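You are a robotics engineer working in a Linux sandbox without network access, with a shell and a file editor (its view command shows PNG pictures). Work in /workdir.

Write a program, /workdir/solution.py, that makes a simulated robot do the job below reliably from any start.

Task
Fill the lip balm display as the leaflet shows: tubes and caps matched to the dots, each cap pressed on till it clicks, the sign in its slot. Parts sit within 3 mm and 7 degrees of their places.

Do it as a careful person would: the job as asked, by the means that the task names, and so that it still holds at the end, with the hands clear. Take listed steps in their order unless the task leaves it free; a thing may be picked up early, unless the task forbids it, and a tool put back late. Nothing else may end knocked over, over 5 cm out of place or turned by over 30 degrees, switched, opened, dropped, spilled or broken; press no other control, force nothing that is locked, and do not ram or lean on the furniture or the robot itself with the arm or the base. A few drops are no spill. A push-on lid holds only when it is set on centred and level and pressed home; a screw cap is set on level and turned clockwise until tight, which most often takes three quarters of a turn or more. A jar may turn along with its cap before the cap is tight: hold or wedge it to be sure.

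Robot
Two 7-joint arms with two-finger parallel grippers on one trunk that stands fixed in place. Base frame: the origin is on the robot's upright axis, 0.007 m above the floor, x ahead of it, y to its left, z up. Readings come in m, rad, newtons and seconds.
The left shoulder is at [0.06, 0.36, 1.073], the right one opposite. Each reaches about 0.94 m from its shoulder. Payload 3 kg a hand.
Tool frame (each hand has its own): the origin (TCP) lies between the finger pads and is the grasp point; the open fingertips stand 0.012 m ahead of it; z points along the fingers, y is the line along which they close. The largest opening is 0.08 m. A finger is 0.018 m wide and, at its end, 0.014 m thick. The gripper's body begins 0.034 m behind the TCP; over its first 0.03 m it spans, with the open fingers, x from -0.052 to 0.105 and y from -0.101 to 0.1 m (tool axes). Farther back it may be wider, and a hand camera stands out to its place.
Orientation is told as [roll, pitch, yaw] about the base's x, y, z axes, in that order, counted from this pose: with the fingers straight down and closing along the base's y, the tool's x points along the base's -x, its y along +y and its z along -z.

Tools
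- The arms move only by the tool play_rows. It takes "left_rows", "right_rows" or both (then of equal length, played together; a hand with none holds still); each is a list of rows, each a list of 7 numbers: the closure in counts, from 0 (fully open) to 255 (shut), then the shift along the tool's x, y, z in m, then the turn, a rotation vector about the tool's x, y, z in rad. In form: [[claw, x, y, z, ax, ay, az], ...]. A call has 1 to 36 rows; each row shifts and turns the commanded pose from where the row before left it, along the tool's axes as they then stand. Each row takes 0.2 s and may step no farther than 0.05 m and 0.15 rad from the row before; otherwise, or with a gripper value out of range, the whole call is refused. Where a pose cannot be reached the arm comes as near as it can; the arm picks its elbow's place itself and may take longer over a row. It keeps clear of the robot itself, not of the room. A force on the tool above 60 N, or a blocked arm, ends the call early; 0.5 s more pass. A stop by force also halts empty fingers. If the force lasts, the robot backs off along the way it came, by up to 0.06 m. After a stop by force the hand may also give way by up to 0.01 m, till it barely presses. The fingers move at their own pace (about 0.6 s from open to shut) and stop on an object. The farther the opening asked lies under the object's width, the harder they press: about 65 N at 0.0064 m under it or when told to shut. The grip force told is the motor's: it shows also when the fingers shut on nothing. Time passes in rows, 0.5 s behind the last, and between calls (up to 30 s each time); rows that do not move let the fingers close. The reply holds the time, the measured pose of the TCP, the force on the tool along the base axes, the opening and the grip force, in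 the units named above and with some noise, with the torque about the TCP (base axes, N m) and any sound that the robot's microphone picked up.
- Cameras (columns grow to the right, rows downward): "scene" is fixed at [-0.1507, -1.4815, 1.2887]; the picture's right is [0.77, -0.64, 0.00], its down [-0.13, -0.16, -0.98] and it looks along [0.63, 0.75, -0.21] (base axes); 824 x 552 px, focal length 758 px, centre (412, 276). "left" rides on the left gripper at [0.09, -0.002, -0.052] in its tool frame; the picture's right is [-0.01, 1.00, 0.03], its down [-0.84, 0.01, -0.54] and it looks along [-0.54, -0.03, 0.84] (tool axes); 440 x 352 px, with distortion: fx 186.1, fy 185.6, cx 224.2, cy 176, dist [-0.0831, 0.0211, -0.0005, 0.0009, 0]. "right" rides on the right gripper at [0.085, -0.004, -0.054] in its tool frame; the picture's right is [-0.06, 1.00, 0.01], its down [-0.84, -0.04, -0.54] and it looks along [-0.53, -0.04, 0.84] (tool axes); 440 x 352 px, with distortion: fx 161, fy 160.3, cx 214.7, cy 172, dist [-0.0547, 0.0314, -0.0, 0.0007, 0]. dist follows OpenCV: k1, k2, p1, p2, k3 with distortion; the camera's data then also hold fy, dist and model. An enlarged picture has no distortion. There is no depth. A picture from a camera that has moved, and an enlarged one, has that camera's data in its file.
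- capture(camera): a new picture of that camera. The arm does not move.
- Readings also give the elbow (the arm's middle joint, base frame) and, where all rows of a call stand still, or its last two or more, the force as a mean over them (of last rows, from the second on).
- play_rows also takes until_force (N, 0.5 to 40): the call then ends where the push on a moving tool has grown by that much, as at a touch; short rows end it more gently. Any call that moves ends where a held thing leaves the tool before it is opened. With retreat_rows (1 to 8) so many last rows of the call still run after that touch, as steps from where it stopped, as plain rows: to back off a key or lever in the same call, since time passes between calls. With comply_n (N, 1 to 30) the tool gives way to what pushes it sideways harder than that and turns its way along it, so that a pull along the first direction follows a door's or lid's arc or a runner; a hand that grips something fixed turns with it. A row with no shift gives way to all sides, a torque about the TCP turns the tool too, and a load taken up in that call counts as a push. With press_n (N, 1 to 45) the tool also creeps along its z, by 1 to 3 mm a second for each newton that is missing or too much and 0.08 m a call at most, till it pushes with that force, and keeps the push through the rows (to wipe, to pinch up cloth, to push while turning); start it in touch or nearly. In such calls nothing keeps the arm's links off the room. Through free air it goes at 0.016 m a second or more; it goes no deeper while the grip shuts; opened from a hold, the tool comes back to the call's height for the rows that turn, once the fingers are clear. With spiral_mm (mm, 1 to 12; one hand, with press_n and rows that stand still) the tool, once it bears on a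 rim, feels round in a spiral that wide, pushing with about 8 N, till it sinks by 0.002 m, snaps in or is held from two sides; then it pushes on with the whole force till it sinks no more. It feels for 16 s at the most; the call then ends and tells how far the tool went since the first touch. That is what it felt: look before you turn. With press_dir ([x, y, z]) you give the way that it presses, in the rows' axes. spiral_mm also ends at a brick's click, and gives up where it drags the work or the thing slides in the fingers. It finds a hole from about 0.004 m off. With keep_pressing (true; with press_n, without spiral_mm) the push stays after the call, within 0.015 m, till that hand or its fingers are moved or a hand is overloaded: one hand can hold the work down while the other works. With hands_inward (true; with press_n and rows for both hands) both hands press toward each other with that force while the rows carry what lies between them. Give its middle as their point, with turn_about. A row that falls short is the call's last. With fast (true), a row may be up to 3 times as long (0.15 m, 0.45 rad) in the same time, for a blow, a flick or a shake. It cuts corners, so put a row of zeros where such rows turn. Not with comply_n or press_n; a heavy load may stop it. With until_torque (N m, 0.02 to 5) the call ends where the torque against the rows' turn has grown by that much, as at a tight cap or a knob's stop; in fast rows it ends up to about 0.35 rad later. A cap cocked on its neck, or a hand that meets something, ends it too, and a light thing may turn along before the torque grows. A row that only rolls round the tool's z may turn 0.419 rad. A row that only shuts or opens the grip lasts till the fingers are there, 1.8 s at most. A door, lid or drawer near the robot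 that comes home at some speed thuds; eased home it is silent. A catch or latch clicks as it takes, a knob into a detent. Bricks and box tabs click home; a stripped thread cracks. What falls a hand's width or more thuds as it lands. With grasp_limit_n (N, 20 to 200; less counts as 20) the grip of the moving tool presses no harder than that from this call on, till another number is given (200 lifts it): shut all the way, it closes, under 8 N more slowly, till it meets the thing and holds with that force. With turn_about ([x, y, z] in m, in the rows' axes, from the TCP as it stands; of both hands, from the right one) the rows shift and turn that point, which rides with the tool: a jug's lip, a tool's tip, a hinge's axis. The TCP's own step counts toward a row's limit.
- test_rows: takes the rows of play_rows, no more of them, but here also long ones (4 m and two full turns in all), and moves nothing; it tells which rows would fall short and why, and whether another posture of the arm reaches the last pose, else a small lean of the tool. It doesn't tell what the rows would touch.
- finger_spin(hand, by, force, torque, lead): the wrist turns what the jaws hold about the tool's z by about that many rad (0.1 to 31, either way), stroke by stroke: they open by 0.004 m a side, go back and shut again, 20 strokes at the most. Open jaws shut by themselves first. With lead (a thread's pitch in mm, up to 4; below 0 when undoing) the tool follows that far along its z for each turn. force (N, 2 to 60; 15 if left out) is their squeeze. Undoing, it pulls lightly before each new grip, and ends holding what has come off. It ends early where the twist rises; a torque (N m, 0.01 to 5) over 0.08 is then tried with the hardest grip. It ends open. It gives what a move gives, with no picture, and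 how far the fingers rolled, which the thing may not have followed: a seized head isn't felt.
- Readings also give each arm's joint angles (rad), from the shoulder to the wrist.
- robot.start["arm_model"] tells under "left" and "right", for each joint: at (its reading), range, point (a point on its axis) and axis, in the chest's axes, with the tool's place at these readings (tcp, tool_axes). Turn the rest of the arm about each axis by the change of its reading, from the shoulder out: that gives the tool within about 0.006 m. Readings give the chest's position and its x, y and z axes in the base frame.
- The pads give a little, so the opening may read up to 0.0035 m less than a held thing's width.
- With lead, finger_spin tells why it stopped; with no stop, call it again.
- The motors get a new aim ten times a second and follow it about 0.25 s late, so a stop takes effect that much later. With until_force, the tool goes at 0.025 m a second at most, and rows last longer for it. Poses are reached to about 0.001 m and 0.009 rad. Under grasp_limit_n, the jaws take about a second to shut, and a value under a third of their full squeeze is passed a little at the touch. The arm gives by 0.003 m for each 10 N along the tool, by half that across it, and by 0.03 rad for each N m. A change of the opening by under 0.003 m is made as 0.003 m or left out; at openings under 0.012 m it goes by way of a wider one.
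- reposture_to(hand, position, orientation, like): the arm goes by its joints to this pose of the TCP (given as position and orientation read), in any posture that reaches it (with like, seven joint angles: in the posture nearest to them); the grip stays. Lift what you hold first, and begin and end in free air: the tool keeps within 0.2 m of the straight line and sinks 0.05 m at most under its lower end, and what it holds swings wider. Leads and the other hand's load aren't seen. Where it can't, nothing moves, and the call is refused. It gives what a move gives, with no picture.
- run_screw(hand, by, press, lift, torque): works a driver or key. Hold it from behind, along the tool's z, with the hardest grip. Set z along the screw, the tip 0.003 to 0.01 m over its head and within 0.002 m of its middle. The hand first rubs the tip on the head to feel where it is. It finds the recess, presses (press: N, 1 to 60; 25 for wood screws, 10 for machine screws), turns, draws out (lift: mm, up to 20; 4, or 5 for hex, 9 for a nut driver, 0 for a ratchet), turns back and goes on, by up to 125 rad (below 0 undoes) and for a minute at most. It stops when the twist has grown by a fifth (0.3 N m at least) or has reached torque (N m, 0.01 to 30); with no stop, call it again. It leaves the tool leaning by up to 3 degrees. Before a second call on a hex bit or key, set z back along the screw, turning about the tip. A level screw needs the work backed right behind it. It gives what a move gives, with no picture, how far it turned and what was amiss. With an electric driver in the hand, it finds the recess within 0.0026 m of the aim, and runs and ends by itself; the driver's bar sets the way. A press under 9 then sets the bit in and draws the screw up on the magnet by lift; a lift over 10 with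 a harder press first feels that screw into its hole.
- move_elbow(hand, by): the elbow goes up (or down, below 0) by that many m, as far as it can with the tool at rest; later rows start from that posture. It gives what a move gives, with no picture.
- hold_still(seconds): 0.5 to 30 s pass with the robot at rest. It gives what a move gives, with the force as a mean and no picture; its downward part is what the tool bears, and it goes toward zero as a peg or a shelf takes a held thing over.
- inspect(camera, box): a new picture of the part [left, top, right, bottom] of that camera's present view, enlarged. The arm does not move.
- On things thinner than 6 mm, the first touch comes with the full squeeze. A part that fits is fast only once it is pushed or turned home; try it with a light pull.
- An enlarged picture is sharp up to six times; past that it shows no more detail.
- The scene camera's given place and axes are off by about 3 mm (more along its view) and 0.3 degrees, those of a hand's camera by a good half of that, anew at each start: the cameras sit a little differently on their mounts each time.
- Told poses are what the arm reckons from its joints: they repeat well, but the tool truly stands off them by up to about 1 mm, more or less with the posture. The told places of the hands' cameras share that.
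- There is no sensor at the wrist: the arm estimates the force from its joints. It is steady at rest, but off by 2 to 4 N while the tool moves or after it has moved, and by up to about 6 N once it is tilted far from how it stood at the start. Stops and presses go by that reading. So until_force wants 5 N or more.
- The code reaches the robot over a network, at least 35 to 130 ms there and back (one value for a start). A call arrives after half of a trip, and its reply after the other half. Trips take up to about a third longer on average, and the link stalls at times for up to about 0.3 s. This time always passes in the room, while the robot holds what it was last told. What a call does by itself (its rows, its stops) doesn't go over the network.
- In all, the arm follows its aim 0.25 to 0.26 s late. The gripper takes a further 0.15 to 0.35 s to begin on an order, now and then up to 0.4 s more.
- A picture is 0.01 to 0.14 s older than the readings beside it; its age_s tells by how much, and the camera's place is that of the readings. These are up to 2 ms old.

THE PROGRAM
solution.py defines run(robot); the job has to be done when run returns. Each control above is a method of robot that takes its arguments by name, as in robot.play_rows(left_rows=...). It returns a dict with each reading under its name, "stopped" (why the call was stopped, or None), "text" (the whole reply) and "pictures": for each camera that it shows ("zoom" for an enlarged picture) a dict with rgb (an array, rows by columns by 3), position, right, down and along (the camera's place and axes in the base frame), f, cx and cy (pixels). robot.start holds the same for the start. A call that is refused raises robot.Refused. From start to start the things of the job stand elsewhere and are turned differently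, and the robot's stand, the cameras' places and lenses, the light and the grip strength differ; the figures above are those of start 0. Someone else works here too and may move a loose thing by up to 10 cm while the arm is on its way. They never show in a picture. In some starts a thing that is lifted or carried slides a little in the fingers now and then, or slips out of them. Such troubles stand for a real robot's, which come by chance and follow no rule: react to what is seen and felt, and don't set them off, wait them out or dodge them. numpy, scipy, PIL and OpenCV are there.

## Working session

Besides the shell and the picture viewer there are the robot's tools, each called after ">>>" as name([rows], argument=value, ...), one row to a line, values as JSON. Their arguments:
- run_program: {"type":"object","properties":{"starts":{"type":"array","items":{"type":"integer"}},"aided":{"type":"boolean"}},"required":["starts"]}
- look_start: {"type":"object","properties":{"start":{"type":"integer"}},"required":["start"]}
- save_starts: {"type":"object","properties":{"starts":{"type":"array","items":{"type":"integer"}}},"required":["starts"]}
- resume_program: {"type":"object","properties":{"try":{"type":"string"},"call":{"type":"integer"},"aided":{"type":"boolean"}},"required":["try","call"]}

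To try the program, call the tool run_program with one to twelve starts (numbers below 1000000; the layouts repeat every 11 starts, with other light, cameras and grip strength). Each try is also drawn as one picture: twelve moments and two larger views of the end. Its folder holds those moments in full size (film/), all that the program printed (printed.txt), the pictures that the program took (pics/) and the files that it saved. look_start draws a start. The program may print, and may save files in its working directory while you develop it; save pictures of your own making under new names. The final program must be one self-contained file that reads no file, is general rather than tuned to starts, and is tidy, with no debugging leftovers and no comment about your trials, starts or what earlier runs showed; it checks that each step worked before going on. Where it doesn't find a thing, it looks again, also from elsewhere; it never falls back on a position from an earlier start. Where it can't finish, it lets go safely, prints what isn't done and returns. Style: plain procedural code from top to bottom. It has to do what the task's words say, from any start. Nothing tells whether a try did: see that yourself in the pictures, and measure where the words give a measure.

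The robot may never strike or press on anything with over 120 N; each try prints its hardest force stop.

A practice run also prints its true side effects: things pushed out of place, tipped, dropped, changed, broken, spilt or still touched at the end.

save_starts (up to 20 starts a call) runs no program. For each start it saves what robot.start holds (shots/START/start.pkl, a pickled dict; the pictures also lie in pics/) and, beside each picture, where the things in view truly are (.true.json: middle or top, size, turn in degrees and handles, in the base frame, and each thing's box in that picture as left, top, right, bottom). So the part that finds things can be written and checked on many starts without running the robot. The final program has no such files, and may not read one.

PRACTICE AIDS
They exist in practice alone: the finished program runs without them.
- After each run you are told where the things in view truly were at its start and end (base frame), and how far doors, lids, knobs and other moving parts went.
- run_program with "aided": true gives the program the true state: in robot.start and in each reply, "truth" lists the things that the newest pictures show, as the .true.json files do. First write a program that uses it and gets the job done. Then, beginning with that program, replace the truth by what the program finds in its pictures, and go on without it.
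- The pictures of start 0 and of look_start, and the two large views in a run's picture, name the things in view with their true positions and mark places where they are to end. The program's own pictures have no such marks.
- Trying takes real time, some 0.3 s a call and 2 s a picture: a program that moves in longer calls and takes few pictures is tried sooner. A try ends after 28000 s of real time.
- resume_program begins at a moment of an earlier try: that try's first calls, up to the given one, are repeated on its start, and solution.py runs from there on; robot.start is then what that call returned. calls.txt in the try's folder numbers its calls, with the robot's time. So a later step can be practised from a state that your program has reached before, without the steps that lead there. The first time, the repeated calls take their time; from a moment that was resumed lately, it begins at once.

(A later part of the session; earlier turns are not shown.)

```bash
cd /workdir && head -40 runs/007_start1/printed.txt; ls runs/007_start1/pics | head; grep -n -i "snap" runs/007_start1/calls.txt | head; sed -n 1,8p runs/007_start1/calls.txt | cut -c1-300; du -sh runs/007_start1; df -h . | tail -1
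```

```text
[4] calibrate_camera #1 left [ 0.09  0.92 -3.18]
[6] calibrate_camera #2 right [-1.47  0.85 -0.55]
[16] survey #14 mat=0.7591 k=0.9433 stand=[786.11 -40.41 758.16] -8.0 loose=15 lying=[]
[16] plan_part #14 ('tube', 'red') cost=0.4 left p=[793.25 172.48 803.58] spin=-50 tilt=15 stretch=0.634
[40] take #16 ('tube', 'red') w=14.4 in_hand=[ 9.48 -0.   43.4 ] ang=-14.9
[42] measure_in_hand #17 in_hand=[ 7.28 -0.38 44.1 ] ang=-13.5
[44] measure_in_hand #18 in_hand=[ 7.88 -0.24 43.83] ang=-12.9
[47] line_up #18 off=[ 0.16 -0.32  3.75] vs seat=[0. 0. 0.] left p=[801.9  23.8 851.3] spin=-30 tilt=14 stretch=0.682
[49] push_in #18 True off=[  0.42  -0.16 -20.09] F=[ 1.2 -1.5  0.9]
[52] confirm_seated #19 ('tube', 'red') [-0.49  0.55  0.05] [-1.15  0.92]
[52] plan_part #19 ('cap', 'red') cost=0.6 right p=[ 731.84 -294.56  775.52] spin=60 tilt=20 stretch=0.562
[70] take #21 ('cap', 'red') w=14.8 in_hand=[ 4.64 -0.   16.17] ang=-20.1
[74] measure_in_hand #22 in_hand=[ 5.9   0.07 16.54] ang=-31.2
[75] measure_in_hand #24 in_hand=[ 4.97 -0.2  17.26] ang=-31.4
[78] line_up #24 off=[-0.31 -0.11  7.45] vs seat=[-1.44 -0.39 -3.35] right p=[799.4  17.  869. ] spin=40 tilt=31 stretch=0.654
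[81] push_in #24 False off=[ 0.73  0.16 -9.75] F=[-0.4  0.8  9.7]
[84] measure_in_hand #26 in_hand=[ 5.04 -0.23 17.26] ang=-31.6
[86] line_up #26 off=[-0.04 -0.29  6.83] vs seat=[-0.69 -0.36 -3.31] right p=[800.4  16.6 868.5] spin=40 tilt=31 stretch=0.654
[90] push_in #26 False off=[ 0.44 -0.26 -9.8 ] F=[-1.1  1.3  0.5]
[107] feel_in #26 spiral
[108] push_in #26 True off=[  0.7    0.74 -14.89] F=[ 0.2 -0.2  9.6]
[113] plan_press #26 ('cap', 'red') cost=3.2 right p=[807.11  21.35 866.13] spin=30 tilt=15 stretch=0.701
Trouble: the red cap is not seen in its place
[136] survey #39 mat=0.7591 k=0.9433 stand=[785.99 -40.29 758.24] -8.0 loose=14 lying=[]
[136] plan_part #39 ('cap', 'red') cost=4.7 right p=[804.41  20.87 850.02] spin=50 tilt=20 stretch=0.690
[162] take #41 ('cap', 'red') w=14.8 in_hand=[ 4.13  0.   16.73] ang=-19.5
[163] measure_in_hand #42 in_hand=[ 3.1  -0.14 17.57] ang=-19.7
[165] measure_in_hand #44 in_hand=[ 3.12 -0.14 17.53] ang=-19.3
[168] line_up #44 off=[0.16 0.39 4.31] vs seat=[ 0.5   0.76 -0.01] right p=[803.5  19.7 869.7] spin=40 tilt=19 stretch=0.686
[170] push_in #44 True off=[  0.06   0.62 -16.53] F=[-1.2  1.3  3.3]
[172] plan_press #44 ('cap', 'red') cost=3.2 right p=[807.33  21.58 866.34] spin=30 tilt=15 stretch=0.701
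Trouble: the red cap is not seen in its place
[192] survey #57 mat=0.7591 k=0.9433 stand=[786.1  -40.4  758.33] -8.0 loose=14 lying=[]
[192] plan_part #57 ('cap', 'red') cost=4.7 right p=[804.75  21.12 850.18] spin=60 tilt=20 stretch=0.695
[217] take #59 ('cap', 'red') w=14.8 in_hand=[ 4.08  0.   16.16] ang=-19.4
[219] measure_in_hand #60 in_hand=[ 6.36  0.21 16.02] ang=-32.6
[221] measure_in_hand #62 in_hand=[ 3.75  0.01 16.09] ang=-18.8
[223] measure_in_hand #64 in_hand=[ 4.09 -0.02 15.81] ang=-18.7
[226] line_up #64 off=[ 0.79 -0.24  8.05] vs seat=[-0.08 -0.21 -3.01] right p=[804.8  18.9 869. ] spin=40 tilt=18 stretch=0.689
[228] push_in #64 True off=[  1.13   0.53 -13.72] F=[-0.2  1.7  6.4]
000_left.json
000_left.png
000_right.json
000_right.png
000_scene.json
000_scene.png
002_zoom.json
002_zoom.png
004_zoom.json
004_zoom.png
1 2.2 s play_rows
2 2.3 s inspect
3 4.1 s play_rows
4 4.2 s inspect
5 6.4 s play_rows
6 6.5 s inspect
7 8.7 s play_rows
8 8.8 s inspect
27M	runs/007_start1
/dev/vda        252G  1.7G   80G   3% /
```

```bash
cd /workdir && cat build.sh && wc -l src/*.py
```

```text
#!/bin/bash
cd /workdir
cat src/p[0-9]*.py > core.py
cp core.py solution.py
if [ -n "$1" ]; then cat src/$1.py >> solution.py; fi
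python3 -m py_compile solution.py
   62 src/debug.py
  140 src/p1_head.py
  137 src/p2_motion.py
  317 src/p3_vision.py
  332 src/p4_scene.py
  176 src/p5_plan.py
  438 src/p6_steps.py
 1602 total
```

```bash
cd /workdir && cat src/p1_head.py src/p2_motion.py
```

```text
"""Fill the lip balm display: back row tubes, their caps, front row tubes, their caps, then the sign.

Everything is found with the two hand cameras.  Known shapes are fitted to the edges in enlarged
pictures, grasps are chosen for reach and clearance, and each step is looked at or felt afterwards.
A step that goes wrong raises RuntimeError; the robot then lets go safely, looks again and repeats it.

A pose is a pair (position, axes).  A thing is named by a pair (kind, colour).
"""
from itertools import combinations, product

import cv2
import numpy as np
from scipy.spatial.transform import Rotation

MM = 0.001
DEG = np.pi / 180
UP = np.array([0.0, 0.0, 1.0])
FINGERS_DOWN = np.diag([-1.0, 1.0, -1.0])

# Colours as (hue in degrees, half width of the hue band, saturation from, saturation to).
COLOURS = {
    "red": (354, 17, 0.48, 1.1), "orange": (28, 12, 0.56, 1.1), "yellow": (53, 12, 0.52, 1.1),
    "green": (142, 32, 0.27, 1.1), "blue": (213, 17, 0.36, 1.1), "purple": (260, 22, 0.27, 1.1),
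    "pink": (326, 24, 0.20, 0.48), "stripe": (160, 32, 0.17, 1.1),
}
BACK_ROW = ("red", "orange", "yellow", "green")
FRONT_ROW = ("blue", "purple", "pink")
SIGN, STAND = ("sign", "stripe"), ("stand", "wooden")
LEAFLET_STEPS = [[(kind, colour) for colour in row] for row in (BACK_ROW, FRONT_ROW) for kind in ("tube", "cap")]
LEAFLET_STEPS.append([SIGN])

# The kit's nominal shapes in mm.  All of them are multiplied by one scale, which is measured.
# Stand frame: x toward its back, y to the left, z up from the mat.
HOLES = {"red": (10, 66, 47), "orange": (10, 22, 47), "yellow": (10, -22, 47), "green": (10, -66, 47),
         "blue": (-34, 44, 32), "purple": (-34, 0, 32), "pink": (-34, -44, 32)}
HOLE_RADIUS, HOLE_DEPTH, DOT_RADIUS, DOT_AHEAD = 8.45, 16.0, 4.0, 16.3
STAND_BLOCKS = (((-60, -90, 0), (60, 90, 32)), ((-14, -90, 0), (32.6, 90, 47)), ((38.2, -79, 0), (57.8, 79, 59)))
SLOT_X, SLOT_TOP, SLOT_DEPTH, SLOT_HALF_WIDTH, SLOT_HALF_LENGTH = 48.0, 59.0, 20.0, 2.8, 71.0
TUBE_RADIUS, TUBE_BODY, TUBE_LENGTH, NECK_RADIUS, NECK_CHAMFER = 8.0, 50.0, 64.0, 6.7, 1.4
CAP_RADIUS, CAP_LENGTH, CAP_CHAMFER = 8.3, 19.5, 1.0
SIGN_HALF_LENGTH, SIGN_HEIGHT, SIGN_STRIPE, SIGN_THICKNESS = 70.0, 88.0, 6.0, 2.0
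RADIUS = {"tube": TUBE_RADIUS, "cap": CAP_RADIUS, "sign": SIGN_THICKNESS / 2}
LENGTH = {"tube": TUBE_LENGTH, "cap": CAP_LENGTH, "sign": SIGN_HEIGHT}
COLOURED_LENGTH = {"tube": TUBE_BODY, "cap": CAP_LENGTH}

# The hand in the tool frame, in mm.  A finger's y counts from its pad's face.
PAD_HALF_WIDTH, PAD_BACK, PAD_FRONT, PAD_THICKNESS, PAD_MIDDLE = 8.7, -5.27, 10.27, 10.15, 3.4
FINGER_BOXES = (((-9, 0, -6), (9, 14.5, 12.2)), ((-10, 4, -15), (10, 21, -6)), ((-11, 8, -34), (11, 26.5, -15)))
BODY_BOXES = (((-15, -101, -46), (15, 101, -34)), ((-22, -103, -110), (22, 103, -46)),
              ((-50, -90, -230), (50, 90, -110)), ((-52, -16, -80), (-27, 16, -36)), ((20, -6, -88), (72, 6, -58)))

# Grasps: the pads' height on a part (nominal mm), and how much wider than the part the fingers open.
GRASP_HEIGHTS = {"tube": (44, 49), "cap": (14,)}
PICK_SPARE, RELEASE_SPARE, SIGN_OPENING = 8 * MM, 5 * MM, 22 * MM

# Where the hands go (x, |y|, z) to search the work top, with the band of x that they look at from there,
# and the x beyond which nothing is in reach.
LOOKOUTS = (((0.63, 0.16, 1.02), (0.67, 0.92)), ((0.73, 0.28, 1.0), (0.67, 0.92)),
            ((0.56, 0.22, 1.03), (0.52, 0.78)), ((0.76, 0.15, 1.03), (0.70, 0.98)), ((0.64, 0.42, 1.04), (0.55, 0.95)))
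FARTHEST = 0.96

arms = {}
world = {}


# ---------------------------------------------------------------- geometry

def unit(vectors):
    return vectors / np.maximum(np.linalg.norm(vectors, axis=-1, keepdims=True), 1e-12)


def turn(rotation_vector):
    return Rotation.from_rotvec(rotation_vector).as_matrix()


def yawed(angle):
    cos, sin = np.cos(angle), np.sin(angle)
    return np.array([[cos, -sin, 0.0], [sin, cos, 0.0], [0.0, 0.0, 1.0]])


def yaw_of(axes):
    return np.arctan2(axes[1, 0], axes[0, 0])


def wrap(angle):
    return (angle + np.pi) % (2 * np.pi) - np.pi


def angle_between(a, b):
    return np.arctan2(np.linalg.norm(np.cross(a, b)), a @ b)


def rotation_between(a, b):
    """The shortest turn that takes direction a to direction b."""
    return turn(unit(np.cross(a, b)) * angle_between(a, b))


def tool_axes(yaw, tilt=0.0):
    """Fingers down and closing level, then tilted about the closing line; above zero lowers the camera."""
    return yawed(yaw) @ turn([0.0, -tilt, 0.0]) @ FINGERS_DOWN


def size(nominal_mm):
    return np.asarray(nominal_mm, float) * MM * world["scale"]


def placed(pose, nominal_mm):
    """A point of a thing, given in the thing's own nominal millimetres, in the base frame."""
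    return pose[0] + size(nominal_mm) @ pose[1].T


def shifted(pose, by):
    return pose[0] + by, pose[1]


def turned_about(pose, point, rotation_vector):
    change = turn(rotation_vector)
    return point + change @ (pose[0] - point), change @ pose[1]


def in_frame(frame, pose):
    return frame[1].T @ (pose[0] - frame[0]), frame[1].T @ pose[1]


def from_frame(frame, pose):
    return frame[0] + frame[1] @ pose[0], frame[1] @ pose[1]


def tool_holding(pose, in_hand):
    """Where the tool is when the thing that it holds is at this pose."""
    axes = pose[1] @ in_hand[1].T
    return pose[0] - axes @ in_hand[0], axes


def corners(low, high):
    return np.array(list(product(*zip(low, high))), float)


def named(thing):
    return thing[0] if thing in (SIGN, STAND) else f"{thing[1]} {thing[0]}"


# ---------------------------------------------------------------- moving the arms
# An arm's "aim" is its commanded pose, "at" its measured one.  "held" names the thing in its fingers,
# and "in_hand" is that thing's pose in the tool frame.

def note(reply):
    for name, arm in arms.items():
        axes = Rotation.from_euler("xyz", reply[name + "_orientation"]).as_matrix() @ FINGERS_DOWN
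        arm["at"] = np.array(reply[name + "_position"], float), axes
        arm["width"], arm["force"] = reply[name + "_width"], np.array(reply[name + "_ft_force"], float)
    world["clicks"] += "click" in reply["text"]


def start_arms(robot):
    start = robot.start
    for name, side in (("left", 1), ("right", -1)):
        shoulder = np.add(start["chest position"], start["arm_model"][name]["point"][0])
        arms[name] = {"name": name, "side": side, "shoulder": shoulder, "claw": 0, "held": None,
                      "white": np.ones(3), "camera_shift": np.zeros(3)}
    note(start)
    for name, arm in arms.items():
        picture = start["pictures"][name]
        arm["aim"] = arm["at"]
        arm["camera_place"], arm["camera_axes"] = in_frame(arm["at"], camera_pose(picture))
        arm["lens"] = np.array([[picture["f"], 0, picture["cx"]],
                                [0, picture.get("fy", picture["f"]), picture["cy"]], [0, 0, 1]], float)
        arm["distortion"] = np.array(picture.get("dist", [0] * 5), float)
        arm["picture_size"] = np.array(picture["rgb"].shape[1::-1])


def other_arm(arm):
    return arms["left" if arm["name"] == "right" else "right"]


def play(robot, arm, poses, step=0.046, still=0, **options):
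    """Move through the poses in rows no longer than step.  Returns why the arm stopped early, or None."""
    rows, here = [], arm["aim"]
    for pose in poses:
        shift, turning = pose[0] - here[0], Rotation.from_matrix(here[1].T @ pose[1]).as_rotvec()
        count = int(max(np.linalg.norm(shift) / step, np.linalg.norm(turning) / 0.14)) + 1
        for i in range(count):
            axes = here[1] @ turn(turning * i / count)
            rows.append([arm["claw"], *(shift @ axes / count).tolist(), *(turning / count).tolist()])
        here = pose
    rows += [[arm["claw"], 0, 0, 0, 0, 0, 0]] * still
    arm["aim"] = here
    for first in range(0, len(rows), 36):
        reply = robot.play_rows(**{arm["name"] + "_rows": rows[first:first + 36]}, **options)
        note(reply)
        if reply["stopped"]:
            break
    if reply["stopped"] or np.linalg.norm(arm["force"]) < 7:
        if np.linalg.norm(arm["at"][0] - here[0]) > 0.6 * MM:
            arm["aim"] = arm["at"][0], here[1]
        if Rotation.from_matrix(here[1].T @ arm["at"][1]).magnitude() > 0.025:
            arm["aim"] = arm["at"]
    if arm["held"] and arm["width"] < size(RADIUS[arm["held"][0]]):
        lost, arm["held"] = arm["held"], None
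        raise RuntimeError(f"the {named(lost)} is no longer between the fingers")
    return reply["stopped"]


def move(robot, arm, poses, step=0.046):
    """A move through free air, which ends at rest on the last pose."""
    for _ in range(3):
        stopped = play(robot, arm, poses, step, still=2)
        if stopped:
            raise RuntimeError(f"the {arm['name']} arm was stopped: {stopped}")
        miss = np.linalg.norm(arm["at"][0] - poses[-1][0])
        if miss < 1.5 * MM:
            return
        poses = poses[-1:]
    if miss > 5 * MM:
        raise RuntimeError(f"the {arm['name']} arm fell {miss / MM:.0f} mm short")


def lower_till_touch(robot, arm, distance, force):
    """Go straight down by at most this distance.  Returns whether something was touched."""
    return bool(play(robot, arm, [shifted(arm["aim"], -distance * UP)], 0.004, until_force=force))


def rise(robot, arm, distance):
    move(robot, arm, [shifted(arm["aim"], distance * UP)], 0.02)


def wrist_turn(arm, pose):
    """The tool's turn about its own axis as the middle of the wrist's range and the angle from there."""
    outward = pose[0] - arm["shoulder"]
    middle = np.arctan2(outward[1], outward[0]) - arm["side"] * 45 * DEG
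    level = rotation_between(pose[1][:, 2], -UP) @ pose[1] @ FINGERS_DOWN
    return middle, wrap(yaw_of(level) - middle)


def carrying_height(arm):
    """The tool's height at which the hand and its load pass over everything on the mat."""
    hanging = np.linalg.norm(arm["in_hand"][0]) if arm["held"] else 0.0
    tallest = 0.135 if SIGN in world["done"] or arm["held"] == SIGN else 0.105
    return world["mat"] + tallest + 0.015 + max(hanging, 0.045)


def raised_to(pose, height):
    return shifted(pose, max(height - pose[0][2], 0) * UP)


def travel(robot, arm, pose):
    """Go up to the carrying height and across to above the pose, turning the wrist the way that it can."""
    start, end = raised_to(arm["aim"], carrying_height(arm)), raised_to(pose, carrying_height(arm))
    first, last = sum(wrist_turn(arm, start)), sum(wrist_turn(arm, end))
    turning = abs(last - first) + angle_between(start[1][:, 2], end[1][:, 2])
    count = int(max(np.linalg.norm(end[0] - start[0]) / 0.045, turning / 0.135)) + 1
    path = [start, start]
    for share in np.arange(1, count) / count:
        pointing = unit(start[1][:, 2] + share * (end[1][:, 2] - start[1][:, 2]))
        axes = rotation_between(-UP, pointing) @ tool_axes(first + share * (last - first))
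        path.append((start[0] + share * (end[0] - start[0]), axes))
    move(robot, arm, path + [end])


def park(robot, arm):
    place = np.array([0.50, arm["side"] * 0.40, 1.04])
    if np.linalg.norm(arm["at"][0] - place) > 0.01:
        travel(robot, arm, (place, tool_axes(0)))


def claw_for(width):
    return int(np.clip(round(255 * (1 - width / 0.08)), 0, 255))


def set_fingers(robot, arm, width, **options):
    """Open or shut the fingers where the hand stands and wait till they are there."""
    arm["claw"] = claw_for(width)
    for _ in range(4):
        before = arm["width"]
        play(robot, arm, [], still=3, **options)
        if abs(arm["width"] - width) < 1.5 * MM or abs(arm["width"] - before) < 0.3 * MM:
            break
```

```bash
cd /workdir && cat src/p3_vision.py
```

```text
# ---------------------------------------------------------------- pictures

def camera_pose(picture):
    left, _, right = np.linalg.svd(np.array([picture["right"], picture["down"], picture["along"]], float).T)
    return np.array(picture["position"], float), left @ right


def make_view(arm, picture):
    """A picture with its corrected camera, where the hands were at that moment, and its colours."""
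    camera = camera_pose(picture)
    tool = tool_holding(camera, (arm["camera_place"], arm["camera_axes"]))
    view = {"eye": camera[0] + tool[1] @ arm["camera_shift"], "axes": camera[1], "f": float(picture["f"]),
            "centre": np.array([picture["cx"], picture["cy"]], float), "arm": arm, "tool": tool,
            "hands": [(each["at"], *box) for each in arms.values() for box in hand_boxes(each["width"] + 2 * MM)],
            "raw": cv2.GaussianBlur(picture["rgb"].astype(np.float32), (0, 0), 0.8)}
    set_colours(view)
    return view


def set_colours(view):
    view["rgb"] = view["raw"] / np.float32(view["arm"]["white"])
    view["hsv"], view["maps"] = cv2.cvtColor(view["rgb"], cv2.COLOR_RGB2HSV), {}


def look(robot, arm, points, margin=0.01):
    """An enlarged picture from the hand's camera that frames these points with a margin (m) around them."""
    eye, axes = from_frame(arm["at"], (arm["camera_place"], arm["camera_axes"]))
    local = (np.reshape(points, (-1, 3)) - eye) @ axes
    depth = np.maximum(local[:, 2:], 0.02)
    flat = np.clip(np.concatenate([local[:, :2] - margin, local[:, :2] + margin]) / np.tile(depth, (2, 1)), -1.4, 1.4)
    pixels = cv2.projectPoints(np.c_[flat, np.ones(len(flat))], np.zeros(3), np.zeros(3),
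                               arm["lens"], arm["distortion"])[0][:, 0]
    full = arm["picture_size"]
    low, high = np.clip(pixels.min(axis=0), 0, full), np.clip(pixels.max(axis=0), 0, full)
    half = full / 2 * np.clip(np.max((high - low) / full), 0.17, 0.99)
    middle = np.clip((low + high) / 2, half, full - half)
    reply = robot.inspect(camera=arm["name"], box=np.r_[middle - half, middle + half].astype(int).tolist())
    return make_view(arm, reply["pictures"]["zoom"])


def project(view, points):
    local = (points - view["eye"]) @ view["axes"]
    return view["centre"] + view["f"] * local[..., :2] / np.maximum(local[..., 2:], 0.005)


def rays(view, pixels):
    flat = (np.asarray(pixels, float) - view["centre"]) / view["f"]
    return np.concatenate([flat, np.ones_like(flat[..., :1])], axis=-1) @ view["axes"].T


def on_level(view, pixels, height):
    ray = rays(view, pixels)
    return view["eye"] + ray * ((height - view["eye"][2]) / np.minimum(ray[..., 2:], -0.01))


def pixels_per_metre(view, point):
    return view["f"] / max((point - view["eye"]) @ view["axes"][:, 2], 0.01)


def in_picture(view, pixels, margin=0):
    height, width = view["rgb"].shape[:2]
    return np.all((pixels >= margin) & (pixels <= np.array([width, height]) - 1 - margin), axis=-1)


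def sample(image, pixels):
    pixels = np.float32(pixels)
    return cv2.remap(image, pixels[..., 0], pixels[..., 1], cv2.INTER_LINEAR, borderMode=cv2.BORDER_REPLICATE)


def colour_map(view, colour):
    """How well each pixel matches one of the kit's colours, from 0 to 1."""
    if colour not in view["maps"]:
        hue, half_width, least, most = COLOURS[colour]
        h, s, v = cv2.split(view["hsv"])
        off = np.abs((h - hue + 180) % 360 - 180)
        match = np.clip((half_width - off) / 6 + 0.5, 0, 1) * np.clip((s - least) / 0.14 + 0.5, 0, 1)
        view["maps"][colour] = match * np.clip((most - s) / 0.06 + 0.5, 0, 1) * np.clip((v - 12) / 12, 0, 1)
    return view["maps"][colour]


def colour_mask(view, colour):
    """The pixels of a colour, leaving out broad areas such as a wooden top of a similar shade."""
    if (colour, "mask") not in view["maps"]:
        mask = colour_map(view, colour) > 0.5
        if colour in ("orange", "yellow"):
            span = int(0.04 * view["f"] / max(view["eye"][2] - world["mat"], 0.1)) | 1
            saturation = view["hsv"][..., 1]
            broad = cv2.morphologyEx(cv2.medianBlur(saturation, 5), cv2.MORPH_OPEN, np.ones((span, span), np.uint8))
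            mask &= saturation > broad + 0.1
        view["maps"][colour, "mask"] = cv2.morphologyEx(np.uint8(mask), cv2.MORPH_OPEN, np.ones((2, 2), np.uint8))
    return view["maps"][colour, "mask"]


def blobs(view, colour, least=6):
    """The connected patches of a colour, each as an array of pixels."""
    count, labels, stats, _ = cv2.connectedComponentsWithStats(colour_mask(view, colour))
    biggest = sorted(range(1, count), key=lambda i: -stats[i, cv2.CC_STAT_AREA])[:25]
    return [np.argwhere(labels == i)[:, ::-1].astype(float) for i in biggest if stats[i, cv2.CC_STAT_AREA] >= least]


def balance_white(view):
    """Take the pale mat, which fills most of the work area, as the camera's white."""
    height, width = view["raw"].shape[:2]
    spots = on_level(view, np.dstack(np.meshgrid(np.arange(width), np.arange(height))), world["mat"])
    pixels = view["raw"][(np.abs(spots[..., 0] - 0.76) < 0.1) & (np.abs(spots[..., 1]) < 0.3)]
    palest = pixels.min(axis=1)
    white = np.median(pixels[palest >= np.median(palest)], axis=0)
    view["arm"]["white"] = white / white.mean()
    set_colours(view)


# ---------------------------------------------------------------- fitting outlines to edges
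# An outline is a list of strokes (points, outward directions, what lies inside, directions along it).
# What lies inside is a colour's name, "dark" or "any".

def line(start, end, outward, inside, count):
    points = np.linspace(start, end, count)
    return points, np.tile(outward, (count, 1)), inside, np.tile(unit(points[-1] - points[0]), (count, 1))


def arc(centre, a, b, radius, angles, inside, outward=None):
    spokes = np.cos(angles)[:, None] * a + np.sin(angles)[:, None] * b
    along = -np.sin(angles)[:, None] * a + np.cos(angles)[:, None] * b
    return centre + radius * spokes, spokes if outward is None else np.broadcast_to(outward, spokes.shape), inside, along


def find_edges(view, pixels, normals, inside, reach):
    """Along each normal, the offset in pixels of the best edge of the wanted kind, and whether there is one."""
    steps = np.arange(-np.ceil(reach) - 3, np.ceil(reach) + 3.1, 0.5)
    track = pixels[:, None] + steps[:, None] * normals[:, None]
    side = normals[:, None, ::-1] * [1.2, -1.2]
    strip = (sample(view["rgb"], track) + sample(view["rgb"], track + side) + sample(view["rgb"], track - side)) / 3
    change = strip[:, 8:-4] - strip[:, 4:-8]
    strength = np.linalg.norm(change, axis=2)
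    if inside in COLOURS:
        match = sample(colour_map(view, inside), track)
        fitting = np.clip(match[:, :-12] - match[:, 12:], 0, 1)
    elif inside == "any":
        fitting = np.ones_like(strength)
    else:
        fitting = change.sum(axis=2) > 0
    offsets = steps[6:-6]
    peak = np.zeros_like(strength, bool)
    peak[:, 1:-1] = (strength[:, 1:-1] >= strength[:, :-2]) & (strength[:, 1:-1] > strength[:, 2:])
    contrast = strength / (strip[:, 6:-6].mean(axis=2) + 40)
    score = peak * fitting * np.minimum(contrast, 0.5) * (contrast > 0.045) * np.exp(-0.7 * (offsets / reach) ** 2)
    best = np.clip(score.argmax(axis=1), 1, len(offsets) - 2)
    rows = np.arange(len(best))
    before, at, after = strength[rows, best - 1], strength[rows, best], strength[rows, best + 1]
    fine = np.clip((after - before) / np.maximum(2 * (2 * at - before - after), 1e-6), -1, 1)
    return offsets[best] + 0.5 * fine, score[rows, best] > 0.015


def match_outline(view, strokes, reach, hidden):
    """For the outline's points: the normals, the edges' places, which are in sight and which have an edge."""
    points, outward, along = (np.concatenate([stroke[i] for stroke in strokes]) for i in (0, 1, 3))
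    insides = np.concatenate([[stroke[2]] * len(stroke[0]) for stroke in strokes])
    pixels = project(view, points)
    normals = unit(project(view, points + 1e-4 * along) - pixels)[:, ::-1] * [1, -1]
    normals *= np.where(np.sum(normals * (project(view, points + 1e-4 * outward) - pixels), axis=1) < 0, -1, 1)[:, None]
    in_sight = in_picture(view, pixels, 4) & ~hidden(view, points)
    offsets, found = np.zeros(len(points)), np.zeros(len(points), bool)
    for inside in set(insides[in_sight]):
        chosen = in_sight & (insides == inside)
        offsets[chosen], found[chosen] = find_edges(view, pixels[chosen], normals[chosen], inside, reach)
    return normals, pixels + offsets[:, None] * normals, in_sight, found


def fit_outline(views, outline, spread, search, hidden):
    """Adjust the numbers that outline(numbers, view) takes, from zero, till it lies on the pictures' edges.

    spread says how far each number is expected to be off, search how far (m) to look for edges at first.
    Returns the numbers, the share of the visible outline that lies on an edge, and that many points.
    """
    spread = np.asarray(spread, float)
    free = np.flatnonzero(spread > 0)
    numbers = np.zeros(len(spread))

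    def pixels_of(values, view):
        return project(view, np.concatenate([stroke[0] for stroke in outline(values, view)]))

    for narrowing in (1.0, 0.7, 0.45, 0.25, 0.1, 0.0):
        misses, slopes, widths, visible = [], [], [], 0
        for view in views:
            strokes = outline(numbers, view)
            reach = float(np.clip(search * narrowing * pixels_per_metre(view, strokes[0][0][0]), 3, 45))
            normals, edges, in_sight, found = match_outline(view, strokes, reach, hidden)
            now = pixels_of(numbers, view)
            moved = [pixels_of(numbers + 0.01 * spread * (np.arange(len(spread)) == i), view) for i in free]
            slopes.append(np.array([100 * np.sum(normals * (then - now), axis=1) for then in moved]).T[found])
            misses.append(np.sum(normals * (edges - now), axis=1)[found])
            widths.append(np.full(found.sum(), reach))
            visible += in_sight.sum()
        miss, slope, width = np.concatenate(misses), np.concatenate(slopes), np.concatenate(widths)
        step = np.zeros(len(free))
        for tightening in (0.6, 0.4, 0.25, 0.15, 0.1):
            tolerance = np.maximum(width * tightening, 0.7)
            weight = 1 / (1 + ((miss - slope @ step) / tolerance) ** 2) ** 2 / np.maximum(tolerance, 1.0) ** 2
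            step = np.linalg.solve((slope.T * weight) @ slope + np.eye(len(free)),
                                   (slope.T * weight) @ miss - numbers[free] / spread[free])
        numbers[free] += step * spread[free]
    good = int(np.sum(np.abs(miss - slope @ step) < 1.3))
    return numbers, good / max(visible, 1), good


def fit_pose(views, thing, pose, shift, turning, search, pivot=(0, 0, 0)):
    """Refine a thing's pose.  shift is the expected error along the base axes, turning that about its own."""
    centre, hidden = placed(pose, pivot), hidden_test(thing)
    inner = placed(pose, np.linspace(bounds_of(thing), bounds_of(thing).mean(axis=0), 3).reshape(-1, 3))
    views = [view for view in views if in_picture(view, project(view, inner)).any()]
    if not views:
        return pose, 0.0

    def adjusted(numbers):
        return shifted(turned_about(pose, centre, pose[1] @ numbers[3:]), numbers[:3])

    spread = [*np.broadcast_to(shift, 3), *np.broadcast_to(turning, 3)]
    numbers, share, count = fit_outline(views, lambda n, view: outline_of(thing, adjusted(n), view),
                                        spread, search, hidden)
    return adjusted(numbers), share if count >= 15 else 0.0


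# ---------------------------------------------------------------- the shapes' outlines

def pad_outline(tool, width):
    """The pads' edges as the hand's own camera sees them."""
    strokes, x = [], PAD_HALF_WIDTH
    for side in (-1, 1):
        inner, short, outer = side * (width / 2 / MM + np.array([1.5, PAD_THICKNESS - 1, PAD_THICKNESS]))
        strokes += [line([x, outer, PAD_BACK + 1], [x, outer, PAD_FRONT - 3], [0, side, 0], "dark", 10),
                    line([-x, inner, PAD_BACK], [-x, short, PAD_BACK], [-1, 0, -1], "dark", 8),
                    line([x, inner, PAD_FRONT], [x, short, PAD_FRONT], [0, 0, 1], "dark", 8)]
    return [(tool[0] + points @ tool[1].T * MM, outward @ tool[1].T, inside, along @ tool[1].T)
            for points, outward, inside, along in strokes]


def stand_outline(pose):
    """The dots, the empty holes, the slot and the upper edges of the blocks."""
    x, y, _ = pose[1].T
    circle = np.linspace(0, 2 * np.pi, 16, endpoint=False)
    strokes = []
    for colour, hole in HOLES.items():
        strokes.append(arc(placed(pose, hole) - size(DOT_AHEAD) * x, x, y, size(DOT_RADIUS), circle, colour))
        if ("tube", colour) not in world["done"]:
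            strokes.append(arc(placed(pose, hole), x, y, size(HOLE_RADIUS), circle, "dark"))
    for (front, right, _), (back, left, top) in STAND_BLOCKS:
        ends = placed(pose, [(front, right + 5, top), (front, left - 5, top)])
        strokes.append(line(*ends, -x, "any", 12))
        for side in (left, right):
            ends = placed(pose, [(front + 3, side, top), (min(back - 3, front + 42), side, top)])
            strokes.append(line(*ends, y, "any", 5))
    for side in (-1, 1):
        edge, end = SLOT_X + side * SLOT_HALF_WIDTH, side * SLOT_HALF_LENGTH
        strokes.append(line(*placed(pose, [(edge, -68, SLOT_TOP), (edge, 68, SLOT_TOP)]), side * x, "dark", 12))
        ends = placed(pose, [(SLOT_X - 1.5, end, SLOT_TOP), (SLOT_X + 1.5, end, SLOT_TOP)])
        strokes.append(line(*ends, side * y, "dark", 3))
    return strokes


def round_outline(pose, view, radius, low, high, inside, ends=(True, True), chamfer=0.0, count=14):
    """The silhouette of a cylinder that runs from low to high along the pose's z."""
    axis = pose[1][:, 2]
    to_eye = view["eye"] - pose[0]
    facing = to_eye - axis * (to_eye @ axis)
    a, b = unit(facing), np.cross(axis, unit(facing))
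    grazing = np.arccos(min(size(radius) / max(np.linalg.norm(facing), 1e-6), 1.0))
    strokes = []
    for side in (-1, 1):
        spoke = np.cos(grazing) * a + side * np.sin(grazing) * b
        foot = pose[0] + size(radius) * spoke
        strokes.append(line(foot + axis * size(low + 1), foot + axis * size(high - chamfer - 1), spoke, inside, count))
    for wanted, level, way in ((ends[0], low, -1), (ends[1], high, 1)):
        if wanted:
            face_shows = way * (to_eye @ axis - size(level)) > 0
            cut = chamfer if way > 0 else 0.0
            rim = (level, radius - cut)
            if cut and abs(to_eye @ axis - size(level)) > np.linalg.norm(facing):
                rim = (level - cut, radius)
            angles = np.linspace(-1.0, 1.0, 11) + np.pi * face_shows
            strokes.append(arc(pose[0] + axis * size(rim[0]), a, b, size(rim[1]), angles, inside, way * axis))
    return strokes


def tube_outline(pose, view, colour):
    axis = pose[1][:, 2]
    facing = unit(np.cross(np.cross(axis, view["eye"] - pose[0]), axis))
    collar = arc(placed(pose, (0, 0, TUBE_BODY)), facing, np.cross(axis, facing), size(NECK_RADIUS),
                 np.linspace(-0.9, 0.9, 11), colour, axis)
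    body = round_outline(pose, view, TUBE_RADIUS, 0, TUBE_BODY, colour, (True, False))
    neck = round_outline(pose, view, NECK_RADIUS, TUBE_BODY + 2, TUBE_LENGTH, "any", (False, True), NECK_CHAMFER, 5)
    return body + [collar] + neck


def sign_outline(pose, view):
    """The green stripe along the sign's top, and its other edges."""
    x, y, z = pose[1].T
    face = np.sign((view["eye"] - pose[0]) @ x) * SIGN_THICKNESS / 2
    half, top, low = SIGN_HALF_LENGTH, SIGN_HEIGHT, SIGN_HEIGHT - SIGN_STRIPE
    strokes = [line(*placed(pose, [(face, 2 - half, level), (face, half - 2, level)]), outward, inside, count)
               for level, outward, inside, count in ((top, z, "stripe", 24), (low, -z, "stripe", 24), (0, -z, "any", 8))]
    for side in (-1, 1):
        for start, end, inside, count in ((low + 1.5, top - 1.5, "stripe", 6), (12, low - 2, "any", 14)):
            ends = placed(pose, [(face, side * half, start), (face, side * half, end)])
            strokes.append(line(*ends, side * y, inside, count))
    return strokes


def outline_of(thing, pose, view):
    """A tube's z runs from its foot, a cap's from its mouth, the sign's from its lower edge (x goes through it)."""
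    kind, colour = thing
    if kind == "tube":
        return tube_outline(pose, view, colour)
    if kind == "cap":
        return round_outline(pose, view, CAP_RADIUS, 0, CAP_LENGTH, colour, chamfer=CAP_CHAMFER, count=8)
    return sign_outline(pose, view) if kind == "sign" else stand_outline(pose)
```

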